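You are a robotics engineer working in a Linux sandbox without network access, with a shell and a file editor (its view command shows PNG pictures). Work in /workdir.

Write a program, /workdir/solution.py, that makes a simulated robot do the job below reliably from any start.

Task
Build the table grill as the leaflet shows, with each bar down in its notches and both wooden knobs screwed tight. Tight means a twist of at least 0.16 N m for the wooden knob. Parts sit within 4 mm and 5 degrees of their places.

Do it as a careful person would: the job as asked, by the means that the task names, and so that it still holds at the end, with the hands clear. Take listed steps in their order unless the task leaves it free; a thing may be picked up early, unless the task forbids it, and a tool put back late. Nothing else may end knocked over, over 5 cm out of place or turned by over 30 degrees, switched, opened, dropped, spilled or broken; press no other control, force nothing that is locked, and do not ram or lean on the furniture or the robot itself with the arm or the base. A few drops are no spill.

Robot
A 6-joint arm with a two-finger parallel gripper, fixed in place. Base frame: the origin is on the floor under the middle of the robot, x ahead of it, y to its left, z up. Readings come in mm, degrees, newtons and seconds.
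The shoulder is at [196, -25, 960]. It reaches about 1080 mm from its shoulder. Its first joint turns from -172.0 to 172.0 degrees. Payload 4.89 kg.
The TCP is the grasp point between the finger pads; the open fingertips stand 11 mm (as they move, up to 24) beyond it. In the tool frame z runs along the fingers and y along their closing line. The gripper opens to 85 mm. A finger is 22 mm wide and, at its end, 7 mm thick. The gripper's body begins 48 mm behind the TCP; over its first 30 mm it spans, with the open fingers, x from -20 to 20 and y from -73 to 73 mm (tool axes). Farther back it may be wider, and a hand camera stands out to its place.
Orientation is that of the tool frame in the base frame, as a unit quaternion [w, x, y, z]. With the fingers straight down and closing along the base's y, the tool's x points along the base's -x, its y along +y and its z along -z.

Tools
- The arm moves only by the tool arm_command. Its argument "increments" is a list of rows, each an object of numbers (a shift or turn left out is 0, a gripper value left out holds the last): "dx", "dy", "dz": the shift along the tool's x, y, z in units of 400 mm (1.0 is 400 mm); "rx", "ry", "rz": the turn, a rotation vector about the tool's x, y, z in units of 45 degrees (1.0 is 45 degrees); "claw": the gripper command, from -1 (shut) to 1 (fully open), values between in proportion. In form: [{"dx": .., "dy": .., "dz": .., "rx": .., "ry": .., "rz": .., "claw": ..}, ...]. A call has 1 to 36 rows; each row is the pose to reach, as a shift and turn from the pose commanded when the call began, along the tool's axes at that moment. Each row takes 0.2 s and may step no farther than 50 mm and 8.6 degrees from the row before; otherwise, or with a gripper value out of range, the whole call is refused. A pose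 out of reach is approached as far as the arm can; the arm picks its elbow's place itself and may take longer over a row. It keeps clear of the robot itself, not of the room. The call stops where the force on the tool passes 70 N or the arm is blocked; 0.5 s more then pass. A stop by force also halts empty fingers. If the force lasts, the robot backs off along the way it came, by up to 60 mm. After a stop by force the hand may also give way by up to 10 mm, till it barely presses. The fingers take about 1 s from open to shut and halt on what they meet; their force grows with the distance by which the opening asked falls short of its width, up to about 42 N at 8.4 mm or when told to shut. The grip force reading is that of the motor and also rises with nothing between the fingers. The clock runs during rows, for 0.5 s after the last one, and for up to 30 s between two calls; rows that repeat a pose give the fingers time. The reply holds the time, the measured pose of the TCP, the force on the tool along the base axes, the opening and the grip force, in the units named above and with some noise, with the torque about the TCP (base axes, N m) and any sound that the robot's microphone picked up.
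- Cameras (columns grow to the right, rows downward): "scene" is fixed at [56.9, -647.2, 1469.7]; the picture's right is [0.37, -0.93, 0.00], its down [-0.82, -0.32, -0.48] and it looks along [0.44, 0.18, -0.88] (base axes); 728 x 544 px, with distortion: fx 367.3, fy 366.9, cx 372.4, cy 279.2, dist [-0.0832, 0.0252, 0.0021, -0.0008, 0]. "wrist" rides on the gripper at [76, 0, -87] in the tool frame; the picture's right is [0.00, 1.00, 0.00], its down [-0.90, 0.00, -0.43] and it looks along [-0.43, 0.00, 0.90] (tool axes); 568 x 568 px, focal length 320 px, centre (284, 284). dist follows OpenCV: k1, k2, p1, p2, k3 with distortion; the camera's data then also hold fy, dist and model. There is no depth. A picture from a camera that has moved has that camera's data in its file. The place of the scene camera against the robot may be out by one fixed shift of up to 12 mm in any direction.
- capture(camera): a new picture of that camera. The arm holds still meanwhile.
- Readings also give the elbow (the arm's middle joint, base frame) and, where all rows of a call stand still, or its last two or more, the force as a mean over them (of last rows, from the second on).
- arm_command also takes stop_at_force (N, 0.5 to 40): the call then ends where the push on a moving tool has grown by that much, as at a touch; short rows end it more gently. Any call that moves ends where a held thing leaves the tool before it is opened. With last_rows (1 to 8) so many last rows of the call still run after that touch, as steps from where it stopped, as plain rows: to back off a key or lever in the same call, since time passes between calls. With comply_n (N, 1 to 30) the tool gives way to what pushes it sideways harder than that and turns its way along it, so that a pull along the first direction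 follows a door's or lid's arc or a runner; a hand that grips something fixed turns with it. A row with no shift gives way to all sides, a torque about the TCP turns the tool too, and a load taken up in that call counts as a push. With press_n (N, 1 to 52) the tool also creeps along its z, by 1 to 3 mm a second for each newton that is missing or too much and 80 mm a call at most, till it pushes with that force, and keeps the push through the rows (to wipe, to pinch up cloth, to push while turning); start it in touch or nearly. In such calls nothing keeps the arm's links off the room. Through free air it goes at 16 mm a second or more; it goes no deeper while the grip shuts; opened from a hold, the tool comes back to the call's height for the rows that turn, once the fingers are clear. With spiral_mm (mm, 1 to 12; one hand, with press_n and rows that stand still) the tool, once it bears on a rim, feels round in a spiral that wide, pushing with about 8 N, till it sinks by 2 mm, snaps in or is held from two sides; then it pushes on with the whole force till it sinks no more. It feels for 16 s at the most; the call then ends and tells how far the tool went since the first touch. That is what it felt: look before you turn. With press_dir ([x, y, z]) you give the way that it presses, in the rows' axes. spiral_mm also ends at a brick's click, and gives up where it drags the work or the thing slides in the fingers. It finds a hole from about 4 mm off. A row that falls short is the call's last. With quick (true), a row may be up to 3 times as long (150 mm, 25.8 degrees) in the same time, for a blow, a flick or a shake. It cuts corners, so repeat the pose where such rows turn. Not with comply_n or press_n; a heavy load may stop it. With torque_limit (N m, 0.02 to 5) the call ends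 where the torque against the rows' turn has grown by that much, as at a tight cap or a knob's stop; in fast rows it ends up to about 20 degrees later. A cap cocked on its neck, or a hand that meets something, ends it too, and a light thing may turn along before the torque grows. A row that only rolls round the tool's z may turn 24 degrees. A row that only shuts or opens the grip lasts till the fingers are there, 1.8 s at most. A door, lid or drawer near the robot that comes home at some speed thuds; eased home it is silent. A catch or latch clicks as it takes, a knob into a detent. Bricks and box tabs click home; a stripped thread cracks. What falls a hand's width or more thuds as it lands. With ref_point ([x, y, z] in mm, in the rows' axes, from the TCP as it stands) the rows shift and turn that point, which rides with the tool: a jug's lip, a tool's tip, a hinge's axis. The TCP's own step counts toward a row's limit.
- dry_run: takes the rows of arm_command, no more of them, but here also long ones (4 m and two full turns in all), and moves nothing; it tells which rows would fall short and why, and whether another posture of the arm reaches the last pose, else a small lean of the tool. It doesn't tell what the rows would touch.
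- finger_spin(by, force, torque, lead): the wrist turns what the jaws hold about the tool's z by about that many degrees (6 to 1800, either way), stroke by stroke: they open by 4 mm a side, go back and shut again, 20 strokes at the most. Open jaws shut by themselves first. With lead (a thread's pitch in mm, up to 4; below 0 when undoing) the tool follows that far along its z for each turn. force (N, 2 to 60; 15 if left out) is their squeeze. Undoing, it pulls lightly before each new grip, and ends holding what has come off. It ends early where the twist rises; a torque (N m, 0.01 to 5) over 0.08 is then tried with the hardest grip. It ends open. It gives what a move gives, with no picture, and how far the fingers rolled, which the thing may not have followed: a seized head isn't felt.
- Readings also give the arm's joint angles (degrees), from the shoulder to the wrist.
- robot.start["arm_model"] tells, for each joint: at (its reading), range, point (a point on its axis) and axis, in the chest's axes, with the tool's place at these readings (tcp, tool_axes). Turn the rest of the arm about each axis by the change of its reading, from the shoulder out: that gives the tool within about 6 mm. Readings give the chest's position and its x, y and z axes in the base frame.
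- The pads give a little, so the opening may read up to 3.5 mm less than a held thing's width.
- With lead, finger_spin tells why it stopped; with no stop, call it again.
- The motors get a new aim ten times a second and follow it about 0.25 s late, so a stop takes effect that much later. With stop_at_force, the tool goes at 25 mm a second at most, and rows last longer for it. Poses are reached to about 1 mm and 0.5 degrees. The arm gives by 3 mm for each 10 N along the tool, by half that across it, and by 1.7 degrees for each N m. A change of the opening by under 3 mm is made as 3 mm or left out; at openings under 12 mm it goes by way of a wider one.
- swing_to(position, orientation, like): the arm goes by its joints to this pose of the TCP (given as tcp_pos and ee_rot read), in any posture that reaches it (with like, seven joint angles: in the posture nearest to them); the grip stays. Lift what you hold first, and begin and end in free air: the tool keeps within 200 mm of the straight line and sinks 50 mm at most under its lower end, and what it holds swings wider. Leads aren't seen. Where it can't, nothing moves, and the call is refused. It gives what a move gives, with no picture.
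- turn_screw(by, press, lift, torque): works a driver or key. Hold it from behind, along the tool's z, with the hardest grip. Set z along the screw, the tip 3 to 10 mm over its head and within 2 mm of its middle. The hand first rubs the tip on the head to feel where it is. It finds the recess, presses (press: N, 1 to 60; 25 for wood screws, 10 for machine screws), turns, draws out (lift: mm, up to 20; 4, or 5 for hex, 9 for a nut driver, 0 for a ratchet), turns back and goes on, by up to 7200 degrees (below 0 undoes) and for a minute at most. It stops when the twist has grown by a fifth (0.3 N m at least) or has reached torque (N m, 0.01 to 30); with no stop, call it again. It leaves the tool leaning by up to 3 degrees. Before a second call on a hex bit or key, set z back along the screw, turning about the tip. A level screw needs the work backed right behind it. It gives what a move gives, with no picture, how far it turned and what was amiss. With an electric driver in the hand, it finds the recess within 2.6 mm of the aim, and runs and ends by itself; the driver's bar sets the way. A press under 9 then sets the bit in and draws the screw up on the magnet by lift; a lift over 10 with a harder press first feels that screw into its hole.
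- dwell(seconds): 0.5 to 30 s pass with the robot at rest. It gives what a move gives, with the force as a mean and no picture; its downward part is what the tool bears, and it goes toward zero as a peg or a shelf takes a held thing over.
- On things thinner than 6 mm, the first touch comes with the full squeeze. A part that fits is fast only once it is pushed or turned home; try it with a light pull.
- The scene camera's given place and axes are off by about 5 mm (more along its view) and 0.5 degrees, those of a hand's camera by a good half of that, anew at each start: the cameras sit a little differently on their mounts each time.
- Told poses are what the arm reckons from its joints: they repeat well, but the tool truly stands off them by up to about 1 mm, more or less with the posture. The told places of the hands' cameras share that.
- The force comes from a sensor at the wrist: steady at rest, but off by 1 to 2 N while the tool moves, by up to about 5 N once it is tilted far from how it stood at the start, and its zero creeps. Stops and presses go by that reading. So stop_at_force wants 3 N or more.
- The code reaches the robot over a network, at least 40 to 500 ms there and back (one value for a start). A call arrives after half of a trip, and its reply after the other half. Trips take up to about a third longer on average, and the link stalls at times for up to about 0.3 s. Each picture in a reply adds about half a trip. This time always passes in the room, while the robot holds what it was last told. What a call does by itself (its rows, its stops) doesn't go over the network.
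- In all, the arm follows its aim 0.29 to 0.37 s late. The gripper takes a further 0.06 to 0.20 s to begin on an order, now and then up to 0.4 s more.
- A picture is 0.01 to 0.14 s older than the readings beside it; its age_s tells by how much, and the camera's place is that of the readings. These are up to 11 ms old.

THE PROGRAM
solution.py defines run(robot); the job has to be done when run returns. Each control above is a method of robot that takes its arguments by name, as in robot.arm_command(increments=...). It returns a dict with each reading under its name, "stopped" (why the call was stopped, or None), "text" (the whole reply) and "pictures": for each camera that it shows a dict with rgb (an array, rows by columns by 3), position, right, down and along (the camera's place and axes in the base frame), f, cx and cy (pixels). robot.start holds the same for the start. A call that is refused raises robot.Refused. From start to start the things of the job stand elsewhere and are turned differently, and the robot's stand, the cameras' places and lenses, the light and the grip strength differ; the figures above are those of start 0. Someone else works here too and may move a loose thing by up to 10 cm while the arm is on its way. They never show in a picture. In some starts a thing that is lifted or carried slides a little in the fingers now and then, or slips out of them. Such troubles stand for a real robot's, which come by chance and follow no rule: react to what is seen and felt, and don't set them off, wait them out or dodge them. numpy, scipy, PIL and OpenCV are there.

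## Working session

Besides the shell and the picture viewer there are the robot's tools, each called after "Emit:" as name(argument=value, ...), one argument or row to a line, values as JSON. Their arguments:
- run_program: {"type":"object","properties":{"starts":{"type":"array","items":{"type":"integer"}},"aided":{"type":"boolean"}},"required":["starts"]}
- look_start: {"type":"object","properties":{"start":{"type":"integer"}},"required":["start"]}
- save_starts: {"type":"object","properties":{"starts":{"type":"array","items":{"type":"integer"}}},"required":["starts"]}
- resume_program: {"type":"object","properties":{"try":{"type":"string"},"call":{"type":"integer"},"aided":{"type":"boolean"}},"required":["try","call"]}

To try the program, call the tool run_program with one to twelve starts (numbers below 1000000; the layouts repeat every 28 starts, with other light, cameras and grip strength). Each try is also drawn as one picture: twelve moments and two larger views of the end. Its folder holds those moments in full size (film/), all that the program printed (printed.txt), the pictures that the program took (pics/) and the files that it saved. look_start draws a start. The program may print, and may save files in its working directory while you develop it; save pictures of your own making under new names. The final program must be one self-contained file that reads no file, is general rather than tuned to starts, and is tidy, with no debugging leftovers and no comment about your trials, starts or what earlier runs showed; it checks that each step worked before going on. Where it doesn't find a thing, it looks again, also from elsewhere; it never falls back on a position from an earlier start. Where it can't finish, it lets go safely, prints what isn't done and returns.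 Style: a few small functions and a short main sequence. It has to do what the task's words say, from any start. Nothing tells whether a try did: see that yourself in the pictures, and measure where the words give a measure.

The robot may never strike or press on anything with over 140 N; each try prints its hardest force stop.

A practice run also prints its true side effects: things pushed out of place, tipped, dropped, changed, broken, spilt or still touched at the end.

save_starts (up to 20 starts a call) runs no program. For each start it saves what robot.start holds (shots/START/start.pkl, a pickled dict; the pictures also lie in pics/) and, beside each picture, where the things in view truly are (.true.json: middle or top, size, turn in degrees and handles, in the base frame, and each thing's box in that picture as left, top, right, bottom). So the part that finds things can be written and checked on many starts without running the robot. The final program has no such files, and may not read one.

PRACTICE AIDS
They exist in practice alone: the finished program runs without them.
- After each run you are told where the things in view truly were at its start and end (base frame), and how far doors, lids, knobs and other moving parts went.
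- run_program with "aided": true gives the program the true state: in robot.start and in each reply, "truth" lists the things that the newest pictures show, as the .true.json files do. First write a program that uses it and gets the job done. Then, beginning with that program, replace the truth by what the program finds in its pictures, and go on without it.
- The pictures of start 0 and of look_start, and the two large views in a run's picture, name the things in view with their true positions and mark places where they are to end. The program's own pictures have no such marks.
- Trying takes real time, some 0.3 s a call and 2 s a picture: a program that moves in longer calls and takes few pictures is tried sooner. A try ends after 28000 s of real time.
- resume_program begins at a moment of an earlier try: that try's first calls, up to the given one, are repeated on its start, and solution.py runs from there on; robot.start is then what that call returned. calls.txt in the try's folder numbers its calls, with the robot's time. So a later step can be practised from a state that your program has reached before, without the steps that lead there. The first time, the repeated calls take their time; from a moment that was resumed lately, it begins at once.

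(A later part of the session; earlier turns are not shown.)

```bash
cd /workdir && cat src/a_geom.py src/b_models.py src/c_arm.py
```

```text
"""Builds the table grill: knobs, ash pan, coal grate, drip cup, gutter, combs and bars.

Poses are 4x4 matrices in the base frame (mm). Parts are found by matching their models to the
wrist camera's pictures, and every step is checked the same way before the next one begins.
"""
from copy import copy
from functools import lru_cache
from itertools import islice, product

import cv2
import numpy as np
from numpy.linalg import inv, norm
from scipy.spatial import ConvexHull
from scipy.spatial.distance import cdist
from scipy.spatial.transform import Rotation


# ---------------------------------------------------------------- poses

def frame(xyz=(0, 0, 0), yaw=0, pitch=0, roll=0):
    T = np.eye(4)
    T[:3, :3] = Rotation.from_euler("ZYX", [yaw, pitch, roll], degrees=True).as_matrix()
    T[:3, 3] = xyz
    return T


def screw(v):
    """The pose of a shift (mm) and a rotation vector (degrees), given as six numbers."""
    T = np.eye(4)
    T[:3, :3] = Rotation.from_rotvec(v[3:], degrees=True).as_matrix()
    T[:3, 3] = v[:3]
    return T


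def unscrew(T):
    return np.r_[T[:3, 3], Rotation.from_matrix(T[:3, :3]).as_rotvec(degrees=True)]


def apply(T, points):
    return np.asarray(points, float) @ T[:3, :3].T + T[:3, 3]


def raised(T, height):
    return frame((0, 0, height)) @ T


def tool(xyz, yaw=0, tilt=0):
    """A hand pointing down, leaning about its closing line (below 0: the camera side is up)."""
    return frame(xyz, yaw, 180 - tilt)


def line(A, B, mm=45, degrees=8):
    """Evenly spaced poses from A (left out) to B."""
    v = unscrew(inv(A) @ B)
    n = int(max(norm(v[:3]) / mm, norm(v[3:]) / degrees)) + 1
    return [A @ screw(v * i / n) for i in range(1, n + 1)]


# ---------------------------------------------------------------- models

RANDOM = np.random.default_rng(0)


def block(xs, ys, zs):
    return np.array(list(product(xs, ys, zs)), float)


def plate(outline, ys):
    return np.array([(x, y, z) for x, z in outline for y in ys], float)


def rod(x, y, profile, sides=24):
    angles = np.arange(sides) * 2 * np.pi / sides
    return np.array([(x + r * np.cos(a), y + r * np.sin(a), z) for r, z in profile for a in angles])


def pot(y, inner, outer, foot, top):
    return [rod(0, y, [(outer, foot), (outer, top)]), rod(0, y, [(inner, top - 1), (inner, top + 0.3)])]


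def mirrored(axis, *solids):
    return [*solids, *(solid * np.where(np.arange(3) == axis, -1, 1) for solid in solids)]


def across(solid):
    return solid[:, [1, 0, 2]]


def tray(length, width, wall, foot, top, flare=0):
    def side(out, half):
        return np.array([(out - d - t, s * (half - d), z) for d, z in ((flare, foot), (0, top))
                         for t in (0, wall) for s in (-1, 1)])
    floor = block((flare - length, length - flare), (flare - width, width - flare), (foot, foot + wall))
    return [floor, *mirrored(0, side(length, width)), *mirrored(1, across(side(width, length)))]


class Shape:
    """A union of convex solids, with points along its edges, their directions and their two face normals."""

    def __init__(self, solids, spacing=3):
        self.solids = solids
        hulls = [ConvexHull(solid) for solid in solids]
        self.planes = [np.unique(hull.equations.round(5), axis=0) for hull in hulls]
        rows = []
        for hull in hulls:
            for i, j in ((i, j) for i, beside in enumerate(hull.neighbors) for j in beside if j > i):
                normals = hull.equations[[i, j], :3]
                if normals[0] @ normals[1] < 0.9999:
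                    a, b = hull.points[np.intersect1d(hull.simplices[i], hull.simplices[j])]
                    n = int(max(norm(b - a) / spacing, norm(b - a) > 1.4))
                    rows += [[a + (b - a) * (k + 0.5) / n, (b - a) / norm(b - a), *normals] for k in range(n)]
        rows = np.array(rows)
        for one, other in ((2, 3), (3, 2)):
            inward = rows[:, one] * (rows[:, one] * rows[:, other]).sum(1)[:, None] - rows[:, other]
            rows = rows[self.distance(rows[:, 0] + 0.2 * (rows[:, one] + inward / norm(inward, axis=1)[:, None])) > 0]
        self.points, self.along, self.normals = rows[:, 0], rows[:, 1], rows[:, 2:]
        self.rarity = ((self.along @ self.along.T) ** 8).mean(1) ** -0.5
        self.middle = (self.points.min(0) + self.points.max(0)) / 2
        faces = np.vstack([hull.points[hull.simplices] for hull in hulls])
        areas = norm(np.cross(faces[:, 1] - faces[:, 0], faces[:, 2] - faces[:, 0]), axis=1) / 2
        faces = np.repeat(faces, (areas / 150).astype(int), axis=0)
        self.skin = np.r_[self.points, (RANDOM.dirichlet([1, 1, 1], len(faces))[..., None] * faces).sum(1)]

    def distance(self, points):
        """How far at least each point lies outside the shape."""
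        return np.min([(points @ p[:, :3].T + p[:, 3]).max(1) for p in self.planes], 0)

    def hides(self, points, eye, margin=-0.15):
        hidden = np.zeros(len(points), bool)
        for p in self.planes:
            a, b = points @ p[:, :3].T + p[:, 3] - margin, p[:, :3] @ eye + p[:, 3] - margin
            cut = a / (a - b + 1e-9)
            hidden |= np.where(a > 0, np.where(b < 0, cut, 9), 0).max(1) < np.where((b > 0) & (a <= 0), cut, 1).min(1)
        return hidden

    def outline(self, eye):
        """The indices of the points on contours and creases that show from eye."""
        facing = np.einsum("ij,ikj->ik", eye - self.points, self.normals) > 0
        sharp = (self.normals[:, 0] * self.normals[:, 1]).sum(1) < 0.75
        shown = np.flatnonzero((facing[:, 0] != facing[:, 1]) | (facing[:, 0] & sharp))
        return shown[~self.hides(self.points[shown], eye)]


def firebox_solids():
    def wall(outline):
        return across(plate(outline, (115, 118)))
    end = [wall([(-70, 29), (-53, 29), (-53, 82), (-54.5, 86), (-70, 86)]),
           wall([(70, 29), (53, 29), (53, 82), (54.5, 86), (70, 86)]),
           wall([(-47, 29), (47, 29), (47, 82), (45.5, 86), (-45.5, 86), (-47, 82)]),
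           block((115, 118), (-54, -46), (29, 69)), block((115, 118), (46, 54), (29, 74.4)),
           block((102, 117), (-67, 67), (45, 53)),
           block((117, 172), (-14, 14), (63, 66)), rod(157.8, 0, [(4, 65), (4, 82)], 16),
           block((100, 117), (-111, -69), (65, 68)), block((114.4, 117), (-111, -82), (65, 78)),
           block((100, 117), (-112.3, -109.4), (65, 78)), block((100, 117), (-84, -81.5), (65, 78)),
           *mirrored(1, rod(100, 54, [(6.5, 0), (6.5, 30)], 12))]
    return [block((-118, 118), (-70, 70), (29, 32)), *mirrored(1, block((-118, 118), (67, 70), (29, 86))),
            *mirrored(0, *end), *pot(-97.2, 18.8, 21.8, 25, 37)]


def grate_solids():
    bars = [block((-113, 113), (y - 2.75, y + 2.75), (0, 3.8)) for y in np.arange(-4, 5) * 15.53]
    rails = [block(xs, (-64.9, 64.9), (0, 3.8)) for xs in ((-113, -106), (-4, 4), (106, 113))]
    return [*bars, *rails, block((-7.2, 7.2), (-19.5, 19.5), (1, 21.5))]


def comb_solids(ys):
    keel = plate([(-110, 0), (110, 0), (115, 10), (115, 12), (-115, 12), (-115, 10)], ys)
    end = plate([(107.7, 10), (126, 10), (126, 37), (114, 51), (109.5, 51), (107.7, 47)], ys)
    flanks = plate([(-19, 11), (19, 11), (19, 36), (6.3, 47), (-6.3, 47), (-19, 36)], ys)
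    top = plate([(-6.3, 47), (6.3, 47), (4.8, 51), (-4.8, 51)], ys)
    return [keel, *mirrored(0, end, flanks[flanks[:, 0] < 9] + (114, 0, 0)),
            *(solid + (x, 0, 0) for solid in (flanks, top) for x in range(-76, 77, 38))]


def bar_solids():
    return mirrored(0, plate([(0, 6), (12.2, 16.6), (10.2, 17.4), (0, 8.8)], (-95, 95)),
                    block((10.2, 12.2), (-95, 95), (16.6, 23)))


def fingertip(width):
    return np.interp(width, [0, 20, 40, 60, 85], [23.8, 24.1, 22.4, 18.7, 10.7])


@lru_cache(None)
def hand(width):
    """The hand at this opening: fingers, palm, wrist and, last, the camera."""
    tip, gap, knuckle = fingertip(width), width / 2, 66 + width / 12
    pad = plate([(gap, tip), (gap + 7, tip), (gap + 8, tip - 38), (gap, tip - 38)], (-11, 11))
    back = plate([(gap + 7, tip - 6), (gap + 13.5, tip - 6), (gap + 14.7, tip - 31), (gap + 7, tip - 31)], (-7.5, 7.5))
    joint = block((gap + 7, gap + 21), (-14, 14), (tip - 31, tip - 42))
    link = plate([(gap, tip - 38), (gap + 30, tip - 42), (knuckle, -66), (knuckle, -95), (6, -85), (6, -70)], (-18, 18))
    palm = plate([(-8, -48), (8, -48), (20, -55), (20, -80), (-20, -80), (-20, -55)], (-30, 30))
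    return Shape([*mirrored(1, across(pad), across(back), across(joint), across(link)),
                  palm, rod(0, 0, [(38, -66), (44, -200)], 12),
                  block((-62, -30), (-15, 15), (-90, -125)), block((62, 105), (-18, 18), (-78, -125))], 6)


SHAPES = {
    "firebox": Shape(firebox_solids()),
    "knob": Shape([rod(0, 0, [(11, 0), (11, 18)]), rod(0, 0, [(11.2, 17.3), (16, 23.2), (16, 39.5), (12, 45)]),
                   rod(0, 0, [(4.6, -0.3), (4.6, 1)], 12)], 2),
    "ash pan": Shape([*tray(100, 64.5, 1.5, 0, 12, 2), block((-6, 6), (-23, 23), (1, 19))]),
    "coal grate": Shape(grate_solids(), 4),
    "drip cup": Shape(pot(0, 15.3, 18, 0, 31)),
    "gutter": Shape([*tray(113.5, 11, 2, 0, 19), rod(0, 0, [(4, -0.3), (4, 2.3)], 16)]),
    "comb": Shape(comb_solids((-2, 2))),
    "bar": Shape(bar_solids()),
    "leaflet": Shape([plate([(0, 0), (134, 265), (137, 265), (3, 0)], (-210, 210))], 6),
    "rack": Shape([*mirrored(1, *comb_solids((60, 68))), *mirrored(0, block((89, 101), (-61, 61), (0, 12)))]),
    "stand": Shape([block((-75, 75), (-33, 33), (0, 6)),
                    *mirrored(1, *(block((-75, 75), ys, (5, 17)) for ys in ((9, 16.3), (21.7, 29))))]),
}


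def rolled(name, T, angle, yaw=0):
    """A part's pose T, turned about the middle of the part: about its upright axis, then about its long one."""
    middle = frame(SHAPES[name].middle)
    return T @ middle @ (frame(yaw=yaw, pitch=angle) if name == "bar" else frame(yaw=yaw, roll=angle)) @ inv(middle)


def laid(name, angle):
    """The pose of a part that lies on the plane z = 0, rolled by that angle."""
    T = rolled(name, frame(-SHAPES[name].middle), angle)
    return raised(T, -apply(T, np.vstack(SHAPES[name].solids))[:, 2].min())


def heading(name, T):
    """The compass direction of a part's long axis."""
    x, y, _ = T[:3, int(name == "bar")]
    return np.degrees(np.arctan2(y, x))

# ---------------------------------------------------------------- arm

SHOULDER = np.array([60, 0, 960])
UPPER_ARM, FOREARM, SIDE, WRIST, TOOL = 425, 392, 134, 100, 242
FOREARM_ROOM, WRIST_ROOM = 78, 55
FLIP = frame(pitch=180)


def bearing(T):
    return np.degrees(np.arctan2(T[1, 3], T[0, 3] - SHOULDER[0]))


def radius(T):
    return norm((T[:3, 3] - SHOULDER)[:2])


def outward(T, distance):
    """T, shifted away from the robot."""
    return frame(apply(frame(yaw=bearing(T)), (distance, 0, 0))) @ T


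def links(q):
    """The frames of the forearm's start and end, of the wrist and of the TCP at joint angles q."""
    elbow = frame(SHOULDER, q[0], q[1]) @ frame((0, 0, UPPER_ARM), pitch=q[2])
    end = elbow @ frame((0, 0, FOREARM), pitch=-q[3])
    wrist = end @ frame((WRIST, SIDE, 0), roll=90 - q[4])
    return elbow, end, wrist, wrist @ frame((0, 0, -TOOL), -q[5]) @ FLIP


def joints(T, slack=0):
    """The joint angles that reach T with the elbow up, or None if they pass their safe ranges by over slack."""
    x, y, z = T[:3, 3] - TOOL * T[:3, 2] - SHOULDER
    out = np.sqrt(max(x * x + y * y - SIDE ** 2, 1))
    turn = np.degrees(np.arctan2(y, x) - np.arctan2(SIDE, out))
    pitch, roll, spin = Rotation.from_matrix((frame(yaw=-turn) @ T @ FLIP)[:3, :3]).as_euler("YXZ", degrees=True)
    out, z = out - WRIST * np.cos(np.radians(pitch)), z + WRIST * np.sin(np.radians(pitch))
    bend = np.arccos(np.clip((out ** 2 + z ** 2 - UPPER_ARM ** 2 - FOREARM ** 2) / (2 * UPPER_ARM * FOREARM), -1, 1))
    lift = np.arctan2(out, z) - np.arctan2(FOREARM * np.sin(bend), UPPER_ARM + FOREARM * np.cos(bend))
    lift, bend = np.degrees([lift, bend])
    if min(bend - 13, 145 - bend, pitch + 90, 45 - pitch, 66 - roll, 62.5 + roll, 170 - abs(spin)) > -slack:
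        return np.array([turn, lift, bend, lift + bend - pitch, 90 - roll, -spin])


def drawn_in(T):
    """T, moved towards the robot until the arm is no longer stretched."""
    while joints(T, 180)[2] < 13 and radius(T) > 400:
        T = outward(T, -5)
    return T


def swing(A, B):
    """Poses from A to B by way of the joints, which keeps them inside their ranges."""
    start, goal = joints(A, 180), joints(B, 180)
    n = 1
    while True:
        poses = [links(q)[-1] for q in np.linspace(start, goal, n + 1)]
        if all(len(line(P, Q)) == 1 for P, Q in zip(poses, poses[1:])):
            return poses[1:]
        n += 1 + n // 8


class Arm:
    """Keeps track of the commanded pose, from which the robot counts each call's rows.
    Its poses are shifted to agree with the camera's told place, from which all parts are measured."""

    def __init__(self, robot):
        self.robot, self.width, self.offset = robot, 85, np.eye(4)
        self.note(robot.start, 1)

    def note(self, reply, trust):
        w, x, y, z = reply["ee_rot"]
        told = screw([*reply["tcp_pos"], *Rotation.from_quat([x, y, z, w]).as_rotvec(degrees=True)])
        self.reply, self.pose = reply, self.offset @ told
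        self.aim = self.pose if trust == 1 else self.aim @ screw(trust * unscrew(inv(self.aim) @ self.pose))

    def agree(self, T):
        """Takes the hand to stand at the place of T."""
        shift = frame((T - self.pose)[:3, 3])
        self.offset, self.pose, self.aim = shift @ self.offset, shift @ self.pose, shift @ self.aim

    def follow(self, poses, width=None, **limits):
        """Moves through the poses; False if the move was cut short."""
        self.width = self.width if width is None else width
        poses = [*poses, poses[-1]]
        while poses:
            steps = [unscrew(inv(self.aim) @ T) for T in poses[:36]]
            steps = steps[:next((i for i, step in enumerate(steps) if norm(step[3:]) > 170), 36)]
            rows = [dict(zip(("dx", "dy", "dz", "rx", "ry", "rz"), (step / np.repeat([400, 45], 3)).tolist()),
                         claw=self.width / 42.5 - 1) for step in steps]
            reply = self.robot.arm_command(increments=rows, **limits)
            self.aim, poses = poses[len(rows) - 1], poses[len(rows):]
            if reply["stopped"] or "out of reach" in reply["text"]:
                self.note(reply, 1)
                return False
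            self.note(reply, 0 if limits or poses else 0.4)
        return True

    def move(self, T, width=None):
        return self.follow(line(self.aim, T), width)

    def feel(self, *poses, force=5):
        """Moves slowly through the poses, the last stretch more slowly still, or until the hand meets something."""
        poses = [self.aim, *poses]
        steps = [4] * (len(poses) - 2) + [1.5]
        way = [T for A, B, mm in zip(poses, poses[1:], steps) for T in line(A, B, mm, 1)]
        return self.follow(way, stop_at_force=force)

    def press(self, poses, force, **search):
        """Moves through the poses while it pushes down with that force."""
        self.follow(poses, press_n=force, press_dir=(-self.aim[2, :3]).tolist(), **search)
        self.note(self.reply, 1)

    def grip(self, width):
        self.follow([self.aim], width)
        return self.reply["opening"]
```

```bash
cd /workdir && cat src/d_vision.py src/e_plan.py
```

```text
# ---------------------------------------------------------------- vision

CELL = 3
TINTS = {"firebox": (0.6, -0.17), "knob": (0.2, 0.25)}
GREY = (-0.17, -0.23)
LEVELS = {"firebox": 70, "knob": 25, "ash pan": 10, "coal grate": 3, "drip cup": 22,
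          "gutter": 14, "comb": 30, "bar": 19}


def camera_pose(picture):
    T = np.eye(4)
    T[:3] = np.transpose([picture[key] for key in ("right", "down", "along", "position")])
    return screw(unscrew(T))


class View:
    """A wrist picture: where it was taken from, its log colours and its edges, the hand blanked out."""

    def __init__(self, picture, camera, mount, width):
        self.told = camera_pose(picture)
        self.tcp, self.pose, self.f = self.told @ inv(camera), self.told @ mount, picture["f"]
        self.centre = np.array([picture["cx"], picture["cy"]]) - 0.5
        self.rgb = picture["rgb"].astype(np.float32)
        self.logs = cv2.GaussianBlur(np.log(self.rgb + 25), (0, 0), 0.6)
        free = np.pad(np.ones(np.subtract(self.rgb.shape[:2], 2), np.uint8), 1)
        for solid in hand(round(width)).solids[:9]:
            cv2.fillConvexPoly(free, self.silhouette(self.tcp, solid), 0)
        self.free = self.unknown = cv2.erode(free, np.ones((9, 9))).astype(np.float32)
        gy, gx = np.gradient(self.logs, axis=(0, 1))
        tensor = np.dstack([(gx * gx - gy * gy).sum(2), (2 * gx * gy).sum(2)])
        self.edges = tensor * (self.free / ((gx * gx + gy * gy).sum(2) + 0.04 ** 2))[..., None]

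    def pixels(self, points):
        seen = apply(inv(self.pose), points)
        return seen[..., :2] / np.maximum(seen[..., 2:], 5) * self.f + self.centre

    def silhouette(self, T, solid):
        return cv2.convexHull(self.pixels(apply(T, solid)).astype(np.int32))

    def outline(self, shape, T, others):
        """The shape's edge points that this view shows, each with a second point along its edge:
        the farther off, the rarer and so the more telling that direction is."""
        eye = self.pose[:3, 3]
        shown = shape.outline(apply(inv(T), eye))
        pairs = np.stack([shape.points[shown], (shape.points + shape.along * shape.rarity[:, None])[shown]])
        pairs = pairs[:, sample(self.free, self.pixels(apply(T, pairs[:1])))[0] > 0.99]
        for other, pose in others:
            pairs = pairs[:, ~other.hides(apply(inv(pose) @ T, pairs[0]), apply(inv(pose), eye))]
        return pairs

    def past(self, shape, T):
        """This view with the shape blanked out, so that what it hides counts neither for nor against."""
        view = copy(self)
        view.free = view.unknown = self.free.copy()
        for solid in shape.solids:
            cv2.fillConvexPoly(view.free, self.silhouette(T, solid), 0)
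        return view

    def without(self, known):
        """This view less the edges of the known things, whose faces count for little."""
        view = copy(self)
        view.edges, view.unknown = self.edges.copy(), self.free.copy()
        for shape, T in known:
            shown = self.outline(shape, T, [other for other in known if other[1] is not T])[0]
            for pixel in self.pixels(apply(T, shown)).round().astype(int).tolist():
                cv2.circle(view.edges, pixel, 2, (0, 0), -1)
            for solid in shape.solids:
                cv2.fillConvexPoly(view.unknown, self.silhouette(T, solid), 0.35)
        view.unknown *= self.free
        return view


def sample(image, pixels, kind=cv2.INTER_LINEAR):
    if not pixels.size:
        return np.zeros(pixels.shape[:-1] + image.shape[2:])
    pixels = pixels.astype(np.float32)
    return cv2.remap(image, pixels[..., 0], pixels[..., 1], kind)


def support(poses, outlines, blur):
    """For each pose, how well the outlines lie on picture edges of their direction: 1 at best."""
    total, weight = np.zeros(len(poses)), 1e-9
    for view, pairs in outlines:
        pairs = pairs[:, ::len(poses) * pairs.shape[1] // 150000 + 1]
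        u = view.pixels(pairs[:, None] @ poses[:, :3, :3].transpose(0, 2, 1) + poses[:, None, :3, 3])
        width = blur * view.f / norm(poses[0, :3, 3] - view.pose[:3, 3])
        edges = sample(cv2.GaussianBlur(view.edges, (0, 0), width + 0.4), u[0])
        turn = 2 * np.arctan2(u[1, ..., 1] - u[0, ..., 1], u[1, ..., 0] - u[0, ..., 0])
        length = norm(u[1, 0] - u[0, 0], axis=1)
        total -= (edges[..., 0] * np.cos(turn) + edges[..., 1] * np.sin(turn)) @ length
        weight += length.sum()
    return total / weight


def evidence(T, outlines):
    """How much picture edge the outlines at T account for. Edges that nearly coincide in a picture share the credit."""
    total = 0
    for view, (points, ahead) in outlines:
        u = view.pixels(apply(T, points))
        steps = (ahead - points) / np.exp(-cdist(u, u, "sqeuclidean") / 8).sum(1)[:, None] ** 0.7
        share = support(T[None], [(view, np.stack([points, points + steps]))], 0)[0]
        total += (share - 0.35) * norm(steps, axis=1).sum()
    return total


def pulls(view, points, width):
    """The nearest picture edge across each outline point: its offset, its weight and the way it pulls."""
    u = view.pixels(points)
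    along = (u[1] - u[0]) / (norm(u[1] - u[0], axis=1)[:, None] + 1e-9)
    normal = along[:, ::-1] * (-1, 1)
    steps = np.arange(-2 * width - 2, 2 * width + 2.1, 0.5)
    probe = u[0][:, None] + steps[:, None] * normal[:, None]
    profile = sum(sample(view.logs, probe + k * along[:, None], cv2.INTER_CUBIC) for k in (-1.5, 0, 1.5)) / 3
    slope = norm(profile[:, 2:] - profile[:, :-2], axis=2)
    a, b, c = slope[:, :-2], slope[:, 1:-1], slope[:, 2:]
    offset = steps[2:-2] + 0.25 * (a - c) / np.minimum(a - 2 * b + c, -1e-6)
    weight = np.where((b >= a) & (b > c), b ** 2 / (b ** 2 + 0.07 ** 2) * np.exp(-0.5 * (offset / width) ** 2), 0)
    best = np.arange(len(weight)), weight.argmax(1)
    seen = apply(inv(view.pose), points[0])
    way = np.c_[normal, -(normal * seen[:, :2]).sum(1) / seen[:, 2]] * view.f / seen[:, 2:]
    return offset[best], weight[best], way @ view.pose[:3, :3].T


def levers(points, way, axes):
    """How the pulls change as the points shift along and turn about the given axes."""
    way = way @ axes[:3, :3]
    return np.c_[way, np.radians(np.cross(apply(inv(axes), points), way))]


def snap(T, outlines, leeway, axes, widths=(2, 1.5, 1, 1, 0.8, 0.8)):
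    """T, moved within the leeway (along and about axes) until the outlines lie on the edges."""
    v, prior = np.zeros(6), 8 / (np.square(leeway) + 1e-9)
    for width in widths:
        A, b, moved = np.diag(prior), -prior * v, axes @ screw(v)
        for view, pairs in outlines:
            points = apply(moved @ inv(axes) @ T, pairs)
            offset, weight, way = pulls(view, points, width)
            J = levers(points[0], way, moved)
            A, b = A + J.T @ (J * weight[:, None]), b + J.T @ (weight * offset)
        v = unscrew(screw(v) @ screw(1.4 * np.linalg.solve(A, b)))
    return axes @ screw(v) @ inv(axes) @ T


def outlines_of(shape, T, views, others=()):
    found = [(view, view.outline(shape, T, others)) for view in views]
    return [(view, pairs) for view, pairs in found if pairs.shape[1] > 10]


def fit(shape, T, views, leeway, axes=None, others=()):
    """The pose that the views support best, and that support. In case of doubt it is the one next to T."""
    axes = frame(apply(T, shape.middle)) if axes is None else axes
    outlines, leeway = outlines_of(shape, T, views, others), np.array(leeway, float)
    if not outlines:
        return T, 0
    tries, count = np.zeros((1, 6)), 1500
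    for share in (1, 0.3, 0.1):
        tries = np.r_[tries, tries[np.arange(count) % len(tries)] + RANDOM.uniform(-share, share, (count, 6)) * leeway]
        poses = np.tile(np.eye(4), (len(tries), 1, 1))
        poses[:, :3, :3], poses[:, :3, 3] = Rotation.from_rotvec(tries[:, 3:], degrees=True).as_matrix(), tries[:, :3]
        poses = axes @ poses @ inv(axes) @ T
        order = np.argsort(-support(poses, outlines, share * leeway[:3].max() / 10))
        tries, count = tries[order[:12]], 400
    results = []
    for pose in (T, poses[order[0]]):
        outlines = outlines_of(shape, pose, views, others)
        pose = snap(pose, outlines, leeway, axes)
        results.append((pose, support(pose[None], outlines, 0)[0]))
    near, far = results
    return far if far[1] > near[1] + 0.025 else near


def calibrate(shape, T, views):
    """Fits the shape's pose and the camera's true seat on the hand together: the support, the pose and the seat."""
    mount = np.eye(4)
    for width in (6, 5, 4, 3, 3, 2, 2, 1.5, 1.5, 1, 1, 1, 0.8, 0.8):
        A, b = np.diag([1, 1, 1, 1e9, 1e9, 1, 1, 1, 1, 50, 50, 50.0]), np.zeros(12)
        for view in views:
            view.pose = view.told @ mount
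        outlines = outlines_of(shape, T, views)
        for view, pairs in outlines:
            points = apply(T, pairs)
            offset, weight, way = pulls(view, points, width)
            J = np.c_[levers(points[0], way, T), -levers(points[0], way, view.pose)]
            A, b = A + J.T @ (J * weight[:, None]), b + J.T @ (weight * offset)
        step = 1.4 * np.linalg.solve(A, b)
        T, mount = T @ screw(step[:6]), mount @ screw(step[6:])
    return support(T[None], outlines, 0)[0], T, mount


def jaws_seen(view, mount):
    """Where the wide open jaws stand against the view's TCP, by the edges of their pads."""
    view.pose = view.told @ mount
    corners = np.array([(-9.8, 42.3, -18), (-9.8, 42.3, 8.9), (9.4, 42.3, 8.9),
                        (9.4, 50.6, 8.9), (9.4, 50.6, -25.9), (9.4, 42.3, -25.9)])
    edges = [(np.linspace(a, b, 14)[2:-2], (b - a) / norm(b - a))
             for pad in mirrored(1, corners) for a, b in zip(pad, pad[1:])]
    pairs = np.hstack([[points, points + along] for points, along in edges])
    jaws = snap(view.tcp, [(view, pairs)], (2, 2, 2, 0, 0, 0), view.tcp, (4, 3, 3, 2, 2, 1.5, 1, 1, 0.8))
    return unscrew(inv(view.tcp) @ jaws)


def plan_view(views, images, grid):
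    """The mean of one image for each view at a grid of points."""
    total, count = 0, 1e-3
    for view, image in zip(views, images):
        u = view.pixels(grid)
        total, count = total + sample(image * view.unknown, u), count + sample(view.free, u)
    return total / count


def likeness(name, views):
    """For each view, how much each pixel has the named thing's colour rather than the table's."""
    logs = [np.log(cv2.GaussianBlur(view.rgb, (0, 0), 0.8) + 6) for view in views]
    colours = [np.dstack([-np.diff(log), log.mean(2)]) for log in logs]
    lit = np.vstack([colour[view.free > 0][::50] for view, colour in zip(views, colours)])
    table = np.median(lit[(lit[:, 0] > 0.08) & (lit[:, 1] > lit[:, 0])], axis=0)
    result = []
    for colour in (colour - table for colour in colours):
        tint = np.float32(TINTS.get(name, GREY))
        share = colour[..., :2] @ tint / (tint @ tint)
        aside = norm(colour[..., :2] - share[..., None] * tint, axis=2) / norm(tint)
        like = np.clip(2 * share - 0.4 - 2 * np.maximum(aside - 0.35 * share, 0), 0, 1)
        dark = np.clip(0.8 * like - 2 * colour[..., 2] - 0.8, 0, 1)
        result.append(dark if name == "comb" else like)
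    return result


def sightings(name, rest, views, centre, reach):
    """Rough poses, best first, at which the thing's footprint has its colour and the rim around it has not."""
    solids = [apply(rest, solid) for solid in SHAPES[name].solids[:3 if name == "firebox" else None]]
    x, y = np.meshgrid(*(centre[k] + np.arange(-reach, reach, CELL) for k in (0, 1)))
    z = np.full(x.shape, apply(rest, (0, 0, LEVELS[name]))[2])
    plan = plan_view(views, likeness(name, views), np.dstack([x, y, z]))
    band = 8 if name == "firebox" else 3
    half = int(norm(np.vstack(solids)[:, :2], axis=1).max() / CELL) + 2 * band + 4
    yaws, scores = np.arange(0, 360 if name == "knob" else 180, 4 if half > 30 else 20), []
    for yaw in yaws:
        foot = np.zeros((2 * half + 1,) * 2, np.uint8)
        for solid in solids:
            corners = (apply(frame(yaw=yaw), solid)[:, :2] / CELL + half) * 16
            cv2.fillConvexPoly(foot, cv2.convexHull(corners.astype(np.int32)), 1, shift=4)
        foot = cv2.dilate(foot, np.ones((3, 3)), iterations=3 * (name == "comb"))
        rim = cv2.dilate(foot, np.ones((3, 3)), iterations=band) - foot
        scores.append(cv2.filter2D(plan, -1, foot / foot.sum() - rim / rim.sum()))
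    best, turn = np.max(scores, 0), np.argmax(scores, 0)
    peaks = zip(*np.nonzero((best == cv2.dilate(best, np.ones((9, 9)))) & (best > 0.1)))
    return [(frame((x[at], y[at], 0), yaws[turn[at]]) @ rest, best[at])
            for at in sorted(peaks, key=lambda at: -best[at])]

# ---------------------------------------------------------------- grasps

ROUND, FLAT, LONG = ("knob", "drip cup"), ("ash pan", "coal grate"), ("gutter", "comb", "bar")
LIFT = 38
SHALLOW = 100
SCOOP = 30
NOTCHES = (-95, -57, -19, 19, 57, 95)
LEANS = (0, 10, -10, 20, -20, -30, 30, -38, 38, -42, 42, -45, -48, -52, -56)
SLOPE = np.degrees(np.arctan2(74.4 - 69, 100))
STEPS = [
    *(("knob", frame((x, 0, 66))) for x in (-157.8, 157.8)),
    ("ash pan", frame((0, 0, 32))),
    ("coal grate", frame((0, 0, 53))),
    ("drip cup", frame((0, -97.2, 28))),
    ("gutter", frame((0, -97, 68))),
    ("comb", frame((0, -50, 59))),
    ("comb", frame((0, 50, 64.4))),
    *(("bar", frame((x, 0, 92), roll=SLOPE)) for x in NOTCHES),
]


class Grasp:
    """A hand pose in a part's frame (or in base), given by the fingertips. The jaws open by play beyond width,
    and where there is little room on one side, the open hand may keep to the other side by shift."""

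    def __init__(self, tip, width, play, yaw=0, tilt=0, cost=0, shift=0, base=frame()):
        self.pose = base @ tool(tip, yaw, tilt) @ frame((0, 0, -fingertip(width)))
        self.width, self.opening, self.spot = width, width + play, (*tip[:2], width)
        self.cost, self.shift = cost, shift


def dip(tilt):
    """How far the corner of a leaning fingertip hangs below its middle."""
    return 11 * abs(np.sin(np.radians(tilt)))


def round_grasps(height, width, tilts):
    """Grasps across a cylinder. Those from its side reach as far round it as the table allows where it lies."""
    depths = [8 if abs(tilt) < 45 else (14 - dip(abs(tilt) - 90)) / abs(np.sin(np.radians(tilt))) for tilt in tilts]
    return [Grasp(apply(frame((0, 0, height), pitch=-tilt), (0, 0, -depth)), width, play, 0, tilt, 20 - play)
            for tilt, depth in zip(tilts, depths) for play in (18, 10)]


def handle_grasps(height, thickness, length):
    return [Grasp((0, 0, height + dip(tilt)), width, 15, yaw, tilt, cost)
            for width, yaw, cost in ((thickness, 90, 0), (length, 0, 10)) for tilt in LEANS]


def lying_grasps(name, angles, offsets, height, play, tilts, shift=0):
    """Grasps across a long part that lies rolled by one of the angles."""
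    grasps = []
    for angle, x in product(angles, offsets):
        rest = frame(yaw=-heading(name, frame())) @ laid(name, angle)
        points = apply(rest, SHAPES[name].points)
        ys = points[abs(points[:, 0] - x) < 11.5, 1]
        grasps += [Grasp((x, (ys.min() + ys.max()) / 2, height + dip(tilt)), np.ptp(ys), play, yaw, tilt,
                         SHALLOW + abs(x) / 2, shift, inv(rest)) for yaw in (0, 180) for tilt in tilts]
    return grasps


GRASPS = {
    "firebox": [Grasp((0, 68.5, 68), 3, 11)],
    "knob": [*round_grasps(31, 32, (0, -60, -52, -70, 60, 52, 70, 80, -80, 90, -90, 100, -100, 110, -110, 125)),
             *round_grasps(6, 22, (90, -90, 115, -115))],
    "ash pan": handle_grasps(4, 12, 46),
    "coal grate": handle_grasps(6.5, 14.4, 39),
    "drip cup": [*(Grasp((0, 0, 12 + dip(tilt)), 36, 14, 0, tilt) for tilt in LEANS[:6]),
                 *round_grasps(20, 36, (45, -45, 60, -60, 90, -90)), *round_grasps(8, 36, (130, -130))],
    "gutter": [*(Grasp((x, 0, z + dip(tilt)), 22, 7, 0, tilt, abs(x) / 2 + cost, 2.6) for x in (0, 25, -25, -50, -70)
                 for z, cost in ((3.5, 0), (12.5, SHALLOW)) for tilt in LEANS[:8]),
               *lying_grasps("gutter", (90, 180), (0, 45, -45), 11, 20, (0, 20), 9.5)],
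    # A comb that lies flat is taken by its edges and laid over a rim, where the wide open jaws can scoop it up.
    "comb": [*(Grasp((x, 0, z + dip(tilt)), 4, 10, 0, tilt, abs(x) / 2 + cost)
               for z, cost in ((26, 0), (33, 40), (41, SHALLOW)) for x in (0, 38, -38, 76, -76) for tilt in LEANS[:5]),
             *(Grasp((x, 0, 26), 4, 52, 0, tilt, abs(x) / 2 + 90) for x in (0, 38, -38) for tilt in (0, 20, -20)),
             *lying_grasps("comb", range(66, 115, 8), (0, 38, -38), 0.8, 10, (0,), 3.5)],
    # Between two bars there is room for the fingertips only. One that has rolled over is taken by a flank and a rim.
    "bar": [*(Grasp((0, y, 8 + dip(tilt)), 24.4, 8, 90, tilt, abs(y) / 2)
              for y in (0, 40, -40, 79, -79) for tilt in LEANS[:6]),
            *(Grasp((0, y, 18.3 + abs(tilt) / 8), 24.4, 6, 90, tilt, SHALLOW + abs(y) / 2)
              for y in (0, 30, -30) for tilt in LEANS[:6]),
            *lying_grasps("bar", (41, 180), (0, 50, -50), 1, 8, (0, 20)),
            *lying_grasps("bar", (131,), (0,), 8, 8, (0, 20))],
}


def turns(name):
    """The turns about its upright axis that leave a part looking the same."""
    return [frame(yaw=yaw) for yaw in range(0, 360, 15 if name in ROUND else 180)]


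def clearance(T, width, obstacles, level):
    """The least gap between the hand, the wrist or the forearm at T and the obstacle points or the table."""
    q = joints(T, 7)
    if q is None:
        return -99
    elbow, end, wrist, _ = links(q)
    bones = np.r_[np.linspace(elbow[:3, 3], end[:3, 3], 9)[4:], apply(end, [(0, 30, 0)]),
                  apply(end, [(0, 80, 0), (-35, SIDE, 0), (40, SIDE, 0)]), apply(wrist, [(0, 0, 25), (0, 0, -30)])]
    room, near = np.repeat([FOREARM_ROOM, WRIST_ROOM], [6, 5]), apply(inv(T), obstacles)
    near = near[norm(near - (0, 0, -60), axis=1) < 150]
    gaps = [hand(round(width)).distance(near), apply(T, hand(round(width)).points)[:, 2] - level,
            bones[:, 2] - level - room, cdist(bones, obstacles[::5]).min(1) - room]
    return np.concatenate(gaps).min()


def between_pads(g, T, points):
    """Whether any of the points would lie well between the pads in the grasp at T."""
    return (abs(apply(inv(T), points) - (0, 0, fingertip(g.width) - 19)) < (9, g.opening / 2, 16)).all(1).any()


def over(T, level):
    """The pose at carrying height above T."""
    return drawn_in(raised(T, max(level + 195 - T[2, 3], 0)))


def backed(T, distance):
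    """The hand pose T, drawn upward in the plane of the pads."""
    up = np.array([0, 0, 1]) - T[2, 1] * T[:3, 1]
    return frame(distance * up / norm(up)) @ T


def aside(g, T, obstacles, level):
    """The pose of the open hand about the grasp at T."""
    options = [T @ frame((0, y, 0)) for y in (0, g.shift, -g.shift) if g.shift]
    return next((P for P in options if clearance(P, g.opening, obstacles, level) > 0.4), T)


def approach_cost(g, T, lift, obstacles, level):
    """How awkward it is to come down to the grasp at T from lift above it; infinite if that can't be done."""
    if T[2, 2] > -0.3 or joints(T) is None or joints(raised(T, lift)) is None or joints(over(T, level), 3) is None:
        return np.inf
    gap, above = np.inf, raised(T, lift)
    for P in (aside(g, T, obstacles, level), backed(T, LIFT / 2), *line(above, over(T, level), 60), above):
        if (gap := min(gap, clearance(P, g.opening, obstacles, level))) < 0.4:
            return np.inf
    lean, slant = np.degrees([np.arccos(-T[2, 2] * 0.99999), abs(np.arcsin(T[2, 1]))])
    return lean + 3 * slant + 3 * max(10 - gap, 0) + abs(joints(T)[5]) / 20


def ways(name, poses, obstacles, level, grasps=None, lift=LIFT):
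    """For each grasp that works on a part at one of the poses: the least cost of coming there, and that hand pose."""
    found = {}
    for g in GRASPS[name] if grasps is None else grasps:
        options = [pose @ turn @ g.pose for pose in poses for turn in turns(name)]
        costs = [approach_cost(g, T, lift, obstacles, level) for T in options]
        if min(costs) < np.inf:
            found[g] = min(costs), options[np.argmin(costs)]
    return found


def picks(name, pose, obstacles, level, grasps=None):
    """The ways to take a part at that pose. The closing jaws may right a bar, or raise a comb."""
    if name == "comb" and pose[2, 2] < 0.5:
        wide = [g for g in grasps or GRASPS[name] if g.opening > g.width + 40]
        steeper = pose @ frame(roll=-SCOOP * np.sign(pose[2, 1]))
        scooped = ways(name, [steeper], np.r_[obstacles, apply(pose, SHAPES[name].skin)], level, wide)
        return {**scooped, **ways(name, [pose], obstacles, level, grasps)}
    if name == "bar" and pose[2, 2] > 0.85:
        pose = max((rolled(name, pose, angle) for angle in range(-30, 31)), key=lambda T: T[2, 2])
    found = ways(name, [pose], obstacles, level, grasps)
    if name == "comb" and not found:
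        return ways(name, [rolled(name, pose, angle) for angle in (4, -4, 8, -8)], obstacles, level, grasps)
    return found


def best_way(here, there):
    """The least awkward grasp that works at both ends, and the hand poses there, or None."""
    g = min((g for g in here if g in there), key=lambda g: g.cost + here[g][0] + there[g][0], default=None)
    return g and (g, here[g][1], there[g][1])


def lift_of(seat):
    """How far above its seat a part hangs clear of the firebox and of what is on it."""
    return max(118 - seat[2, 3], LIFT)


def ways_to_seat(name, box, seat, obstacles, level):
    """A knob is first stood on its stud, and a bar is let into its notches from where the fingers still have room.
    A comb or the gutter may go in a little aslant, and then rights itself."""
    pivot, seat = frame(0.6 * SHAPES[name].middle), raised(seat, {"knob": 8, "bar": 10}.get(name, 0))
    slants = (0, 3, -3, 6, -6) if name in ("comb", "gutter") else (0,)
    poses = [box @ seat @ pivot @ frame(roll=slant) @ inv(pivot) for slant in slants]
    return ways(name, poses, obstacles, level, lift=lift_of(seat))
```

```bash
cd /workdir && cat src/f_bench.py
```

```text
# ---------------------------------------------------------------- finding things

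TABLE = 750
COUNTS = {"ash pan": 1, "coal grate": 1, "gutter": 1, "bar": 6, "comb": 2, "knob": 2, "drip cup": 1}
HOLDERS = {"bar": "rack", "comb": "stand"}
RESTS = {"knob": [frame((22.5, 0, 16), pitch=-90), frame()], "comb": [frame((0, 0, 6))], "bar": [frame((0, 0, 30))]}
ROLLS = {"knob": (90, 0), "drip cup": (0, 90), "gutter": (0, 90), "bar": (41,), "comb": (0, 35, -35, 95, -95)}
PROOF = {"bar": 0.5, "comb": 0.42, "knob": 0.42, "rack": 0.38}


class Mishap(Exception):
    """A step went wrong and is worth another try."""


class Thing:
    """Something on the table. It has a seat while it is built into the firebox, a grip while it is held,
    and a source, its last known pose, from when it is disturbed until it is seen again."""

    def __init__(self, name, pose):
        self.name, self.shape, self.pose = name, SHAPES[name], pose
        self.seat = self.grasp = self.grip = self.source = None
        self.views, self.missed, self.checked = [], [], False


class Bench:
    """The robot and what it knows of the table."""

    def __init__(self, robot):
        self.robot, self.arm = robot, Arm(robot)
        self.camera = inv(self.arm.pose) @ camera_pose(robot.start["pictures"]["wrist"])
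        self.mount, self.level = np.eye(4), TABLE
        self.box, self.things, self.held, self.ground = None, [], None, np.zeros((0, 2))

    def add(self, name, pose):
        self.things.append(Thing(name, pose))
        return self.things[-1]

    def loose(self, name):
        return [thing for thing in self.things if thing.name == name and thing.seat is None]

    def seated(self, seat):
        return next((thing for thing in self.things if thing.seat is seat), None)

    def others(self, *things):
        """The shapes and poses of all but the given things."""
        for thing in self.things:
            if thing.seat is not None:
                thing.pose = self.box.pose @ thing.seat
            elif thing is self.held:
                thing.pose = self.arm.pose @ thing.grip
        return [(thing.shape, thing.pose) for thing in self.things if thing not in things]

    def hiding(self, thing):
        """The shapes and poses of the things that may hide parts of this one."""
        return [(shape, T) for shape, T in self.others(thing)
                if shape is not SHAPES["rack"] and norm((T - thing.pose)[:2, 3]) < 300]

    def obstacles(self, *things):
        return np.vstack([apply(T, shape.skin) for shape, T in self.others(self.held, *things)])

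    def fit(self, thing, views, leeway, axes=None):
        hiding = self.hiding(thing)
        return fit(thing.shape, thing.pose, views, leeway, axes, hiding)

    def holding(self):
        reply = self.arm.reply
        return "left the tool" not in str(reply["stopped"]) and reply["opening"] > self.held.grasp.width / 2

    def rise(self):
        """Goes up to carrying height: first straight up, and gently with a load."""
        start, top = self.arm.aim, over(self.arm.aim, self.level)
        clear = drawn_in(raised(start, min(LIFT, top[2, 3] - start[2, 3])))
        if not self.arm.follow([*line(start, clear, 10 if self.held else 45), *line(clear, top)]):
            raise Mishap("the hand was stopped, or lost its load, as it rose")

    def travel(self, goal, width=None):
        """Goes to a pose at carrying height, on the robot's side of the leaflet and above all parts."""
        start, goal = self.arm.aim, drawn_in(goal)
        carried = hand(85).points
        if self.held:
            carried = np.r_[carried, apply(self.held.grip, self.held.shape.points)]
        limit = 780 if len(line(start, goal, 50, 10)) > 3 else np.inf
        for height in range(0, 200, 20):
            A, B = (drawn_in(raised(outward(T, min(limit - radius(T), 0)), height)) for T in (start, goal))
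            way = swing(A, B)
            lows = [(apply(T, carried)[:, 2].min(), links(joints(T, 180))[1][2, 3] - FOREARM_ROOM) for T in way]
            if np.min(lows) > self.level + 125:
                break
        if not self.arm.follow([*line(start, A), *way, *line(B, goal)], width):
            raise Mishap("the hand was stopped, or lost its load, on its way")

    def look(self, goal=None):
        if goal is not None:
            self.travel(goal, None if self.held else 85)
        picture = self.robot.capture(camera="wrist")["pictures"]["wrist"]
        view = View(picture, self.camera, self.mount, self.arm.reply["opening"])
        self.arm.agree(view.tcp)
        return view

    def look_at(self, T, turn=0, distance=300):
        """A picture with T in its middle, taken from the robot's side or, with a turn, from round the corner."""
        spot = (*T[:2, 3], self.level + 25)
        tilt = np.clip((radius(T) - 880) / 6, 0, 25) * (turn == 0)
        return self.look(tool(spot, bearing(T) + turn, tilt) @ frame(-apply(self.camera, (0, 0, distance))))


def overlaps(shape, T, others):
    """Whether, seen from above, the shape at T shares much of its ground with one of the others, holders aside."""
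    ground = apply(T, shape.points[::3]) * (1, 1, 0)
    return any(other.hides(apply(inv(pose), ground), apply(inv(pose), (*T[:2, 3], 1e5)), 4).mean() > 0.3
               for other, pose in others
               if norm(pose[:2, 3] - T[:2, 3]) < 250 and other not in (SHAPES["rack"], SHAPES["stand"]))


def find(bench, name, views, centre, reach, known, count=1):
    """The poses of up to count things of this name that the views show apart from the known ones, surest first."""
    shape, found = SHAPES[name], []
    shift, twist = {"knob": (10, 25), "drip cup": (10, 25), "comb": (20, 4)}.get(name, (12, 4))
    for rest in RESTS.get(name, [frame()]):
        rough = sightings(name, raised(rest, bench.level), views, centre, reach)
        rough = ((T, colour) for T, colour in rough if radius(T) < 1150 and not overlaps(shape, T, known))
        for T, colour in islice(rough, count + 6):
            T, edges = fit(shape, T, views, (shift, shift, 0, 0, 0, twist))
            found += [(edges + colour / 2, T)] if edges > PROOF.get(name, 0.55) else []
    poses = []
    for _, T in sorted(found, key=lambda entry: -entry[0]):
        poses += [] if overlaps(shape, T, [*known, *((shape, P) for P in poses)]) else [T]
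    return poses[:count]


def firebox_poses(bench, views, centre):
    """The firebox's rough pose near centre, either way round, each with its support. Edges settle its heading."""
    shape = SHAPES["firebox"]
    spot = next((T for T, _ in sightings("firebox", frame((0, 0, bench.level)), views, centre, 400)), frame(centre))
    results = [fit(shape, spot @ frame(yaw=yaw), views, (30, 30, 0, 0, 0, 8)) for yaw in range(0, 180, 12)]
    T, _ = max(results, key=lambda result: result[1])
    return [fit(shape, T @ frame(yaw=yaw), views, (6, 6, 0, 0, 0, 3)) for yaw in (0, 180)]


def find_firebox(bench):
    """Finds the firebox, and from all round it the table's height and the true seats of the camera and the jaws."""
    for turn in (0, -30, 30):
        ahead = frame((*SHOULDER[:2], bench.level), turn)
        views = [bench.look(ahead @ tool((560, 0, 380), 0, 20))]
        seen = sightings("firebox", frame((0, 0, bench.level)), views, apply(ahead, (800, 0, 0)), 600)
        T, colour = next(iter(seen), (None, 0))
        if colour > 0.3:
            views += [bench.look(frame(T[:3, 3], bearing(T)) @ tool(*pose)) for pose in (
                ((-20, -30, 270), 90, 0), ((-130, 0, 210), 0, 22),
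                ((-20, 30, 270), -90, 0), ((-90, 110, 230), -120, -25))]
            results = [calibrate(SHAPES["firebox"], P, views) for P, _ in firebox_poses(bench, views, T[:3, 3])]
            edges, T, mount = max(results, key=lambda result: result[0])
            if edges > 0.55:
                bench.box, bench.mount, bench.level = bench.add("firebox", T), mount, T[2, 3]
                jaws = np.median([jaws_seen(view, mount) for view in views], 0)
                bench.camera = screw(-np.clip(jaws, -2.5, 2.5)) @ bench.camera
                return
    raise Mishap("the firebox wasn't found")


def find_leaflet(bench, views):
    """Notes the leaflet if it stands behind the firebox, where it could be in the hand's way."""
    behind = frame(bench.box.pose[:3, 3], bearing(bench.box.pose))
    guesses = [behind @ frame((x, y, 0), yaw)
               for x, y, yaw in product((130, 190, 250), range(-180, 181, 60), (-15, 10))]
    results = [fit(SHAPES["leaflet"], T, views, (35, 35, 0, 0, 0, 14), T) for T in guesses]
    T, edges = max(results, key=lambda result: result[1])
    if edges > 0.55:
        bench.add("leaflet", T)


def missing(bench):
    counts = {name: count - sum(thing.name == name for thing in bench.things) for name, count in COUNTS.items()}
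    return {name: count for name, count in counts.items() if count}


def sweep(bench, side):
    """Views from all over the table, with the hand turned to one side."""
    middle = frame((*SHOULDER[:2], bench.level), bearing(bench.box.pose))
    views = [bench.look(middle @ tool((480, 0, 330), 0, 15))]
    for step, out in ((-44, 780), (-34, 640), (-24, 800), (-12, 640), (0, 800), (12, 660), (22, 800), (33, 800)):
        spot = middle @ frame(yaw=step - 9 + 9 * side) @ frame((out, 0, 380), pitch=(640 - out) / 14)
        views.append(bench.look(spot @ tool((0, 0, 0), 90 * side)))
    return views


def find_holder(bench, name, views):
    """Notes the holder in which the loose parts of this name stand."""
    holder, poses = HOLDERS[name], [thing.pose for thing in bench.loose(name)]
    middle = frame((*np.mean(poses, 0)[:2, 3], bench.level), heading(name, poses[0]) - heading(name, frame()))
    thing = next(iter(bench.loose(holder)), None) or bench.add(holder, middle)
    steps = range(len(poses) - COUNTS[name], COUNTS[name] - len(poses) + 1)
    guesses = [middle @ frame((19 * k, 0, 0) if name == "bar" else (0, 19 * k, 0)) for k in steps]
    hiding = bench.hiding(thing)
    results = [fit(thing.shape, T, views, (8, 8, 0, 0, 0, 3), others=hiding) for T in (thing.pose, *guesses)]
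    thing.pose = max(results, key=lambda result: result[1])[0]


def survey(bench, side):
    """Sweeps the camera over the table and notes the missing parts, their holders and the leaflet."""
    views = [view.past(bench.box.shape, bench.box.pose) for view in sweep(bench, side)]
    if not bench.loose("leaflet"):
        find_leaflet(bench, views)
    for name, count in missing(bench).items():
        for T in find(bench, name, views, bench.box.pose[:3, 3], 800, bench.others(), count):
            bench.ground = np.r_[bench.ground, apply(T, bench.add(name, T).shape.points)[:, :2]]
        if name in HOLDERS and bench.loose(name):
            find_holder(bench, name, views)


def tumbled(bench, thing, views, reach):
    """The likeliest pose of a part that may have fallen and lie any way up, or None."""
    name, shape = thing.name, thing.shape
    known = [(other, T) for other, T in bench.others(thing) if norm((T - thing.pose)[:2, 3]) < reach + 120]
    views = [view.without(known) for view in views]

    def likeliest(guesses, leeway, count, sunk):
        results = []
        for T in guesses:
            hiding = [(other, P) for other, P in known if norm((P - T)[:2, 3]) < 200]
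            T, _ = fit(shape, T, views, leeway, frame(apply(T, shape.middle), heading(name, T)), hiding)
            afloat = apply(T, shape.points)[:, 2].min() > bench.level - sunk
            results.append((evidence(T, outlines_of(shape, T, views, hiding)) if afloat else -np.inf, T))
        return sorted(results, key=lambda result: -result[0])[:count]

    rests = [raised(laid(name, angle), bench.level + height)
             for angle in ROLLS.get(name, (0,)) for height in (0, 35, 90)]
    rests += [raised(laid(name, angle), bench.level) for angle in (30, -30, 55, -55) if name in FLAT]
    seeds = [T for rest in rests for T, _ in sightings(name, rest, views, thing.pose[:3, 3], reach)[:2]]
    poses = [T for _, T in likeliest([thing.pose, *seeds], (18, 10, 20, 15 * (name in FLAT), 20, 5), 3, 20)]
    if name in ROUND:
        sides = [(0, 0), (180, 0), *product((50, 90, 130), range(0, 360, 30))]
        poses = [rolled(name, frame(apply(T, shape.middle) - shape.middle), *side) for T in poses for side in sides]
    else:
        angles = range(0, 360, 20) if name in LONG else (0, 10, -10)
        poses = [rolled(name, T, angle) for T in poses for angle in angles]
    poses = [T for _, T in likeliest(poses, (8, 8, 8, 8, 8, 15) if name in ROUND else (8, 6, 8, 10, 4, 2), 4, 5)]
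    poses = [rolled(name, T, angle) for T in poses for angle in (0, 14, -14)]
    best, T = likeliest(poses, (3, 3, 3, 5, 2, 1), 1, 4)[0]
    return T if best > 45 else None


def confirm(bench, thing, views, leeway=10):
    """Whether the views show the thing about where it was. Its pose is then put right."""
    T, edges = bench.fit(thing, views, (leeway, leeway, 0, 0, 0, 12 if thing.name in ROUND else 0.4 * leeway))
    if seen := edges > PROOF.get(thing.name, 0.55):
        thing.pose = T
    return seen


def confirm_around(bench, thing):
    """Puts right the poses of the parts like this one that lie near it, and of their holder."""
    for other in [*bench.loose(thing.name), *bench.loose(HOLDERS.get(thing.name))]:
        if other is not thing and norm((other.pose - thing.pose)[:2, 3]) < 130:
            seen = confirm(bench, other, thing.views, 12 if other.name != "stand" else 18)
            if not seen and other.name != thing.name and len(thing.views) > 1:
                find_holder(bench, thing.name, thing.views)


def sight(bench, thing):
    """Looks at a loose part from nearby, and from all round if it isn't as it was. Tells whether it was seen."""
    for _ in range(3):
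        thing.views, before = [bench.look_at(thing.pose)], thing.pose
        if thing.source is None and confirm(bench, thing, thing.views):
            confirm_around(bench, thing)
            return True
        thing.source = before
        thing.views += [bench.look_at(before, turn) for turn in (-80, 80)]
        confirm_around(bench, thing)
        if (T := tumbled(bench, thing, thing.views, 330)) is None:
            return False
        thing.pose = T
        if norm((T - before)[:2, 3]) < 70:
            thing.source = None
            return True
    return False


def seek(bench, thing):
    """Searches the whole table for a part that has gone astray. Tells whether it was seen."""
    for side in (1, -1):
        if (T := tumbled(bench, thing, sweep(bench, side), 700)) is not None:
            thing.pose = T
            if sight(bench, thing):
                return True
    return False


def in_order(bench, name):
    """The loose parts of this name: first any that has been disturbed, then the least hemmed in and nearest."""
    def rank(thing):
        gaps = [norm((other.pose - thing.pose)[:2, 3]) for other in (bench.box, *bench.loose(name))]
        untouched = thing.source is None and gaps[0] > 110
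        return untouched, thing.pose[2, 2] > 0.99, sum(gap < 43 for gap in gaps), gaps[0]
    return sorted(bench.loose(name), key=rank)


def sighted(bench, name):
    """Yields the loose parts of this name as they are seen."""
    for side in (1, -1):
        if not bench.loose(name):
            survey(bench, side)
    yield from (thing for thing in in_order(bench, name) if sight(bench, thing) or seek(bench, thing))


def see_firebox(bench, views):
    """Updates the firebox's pose from the views, and tells whether it was about as before. If not, seeks it anew."""
    box, before = bench.box, bench.box.pose
    box.pose, edges = bench.fit(box, views, (4, 4, 0.3, 0, 0, 1.5))
    if edges > 0.5 and (len(views) > 1 or norm(apply(box.pose - before, box.shape.points), axis=1).max() < 3.5):
        box.source = None
        return True
    bench.rise()
    views = [bench.look_at(before, turn, 380) for turn in (-80, 0, 80)]
    T, edges = max(firebox_poses(bench, views, before[:3, 3]), key=lambda result: result[1])
    box.pose, box.source = (T, None) if edges > 0.5 else (before, before)
    return False
```

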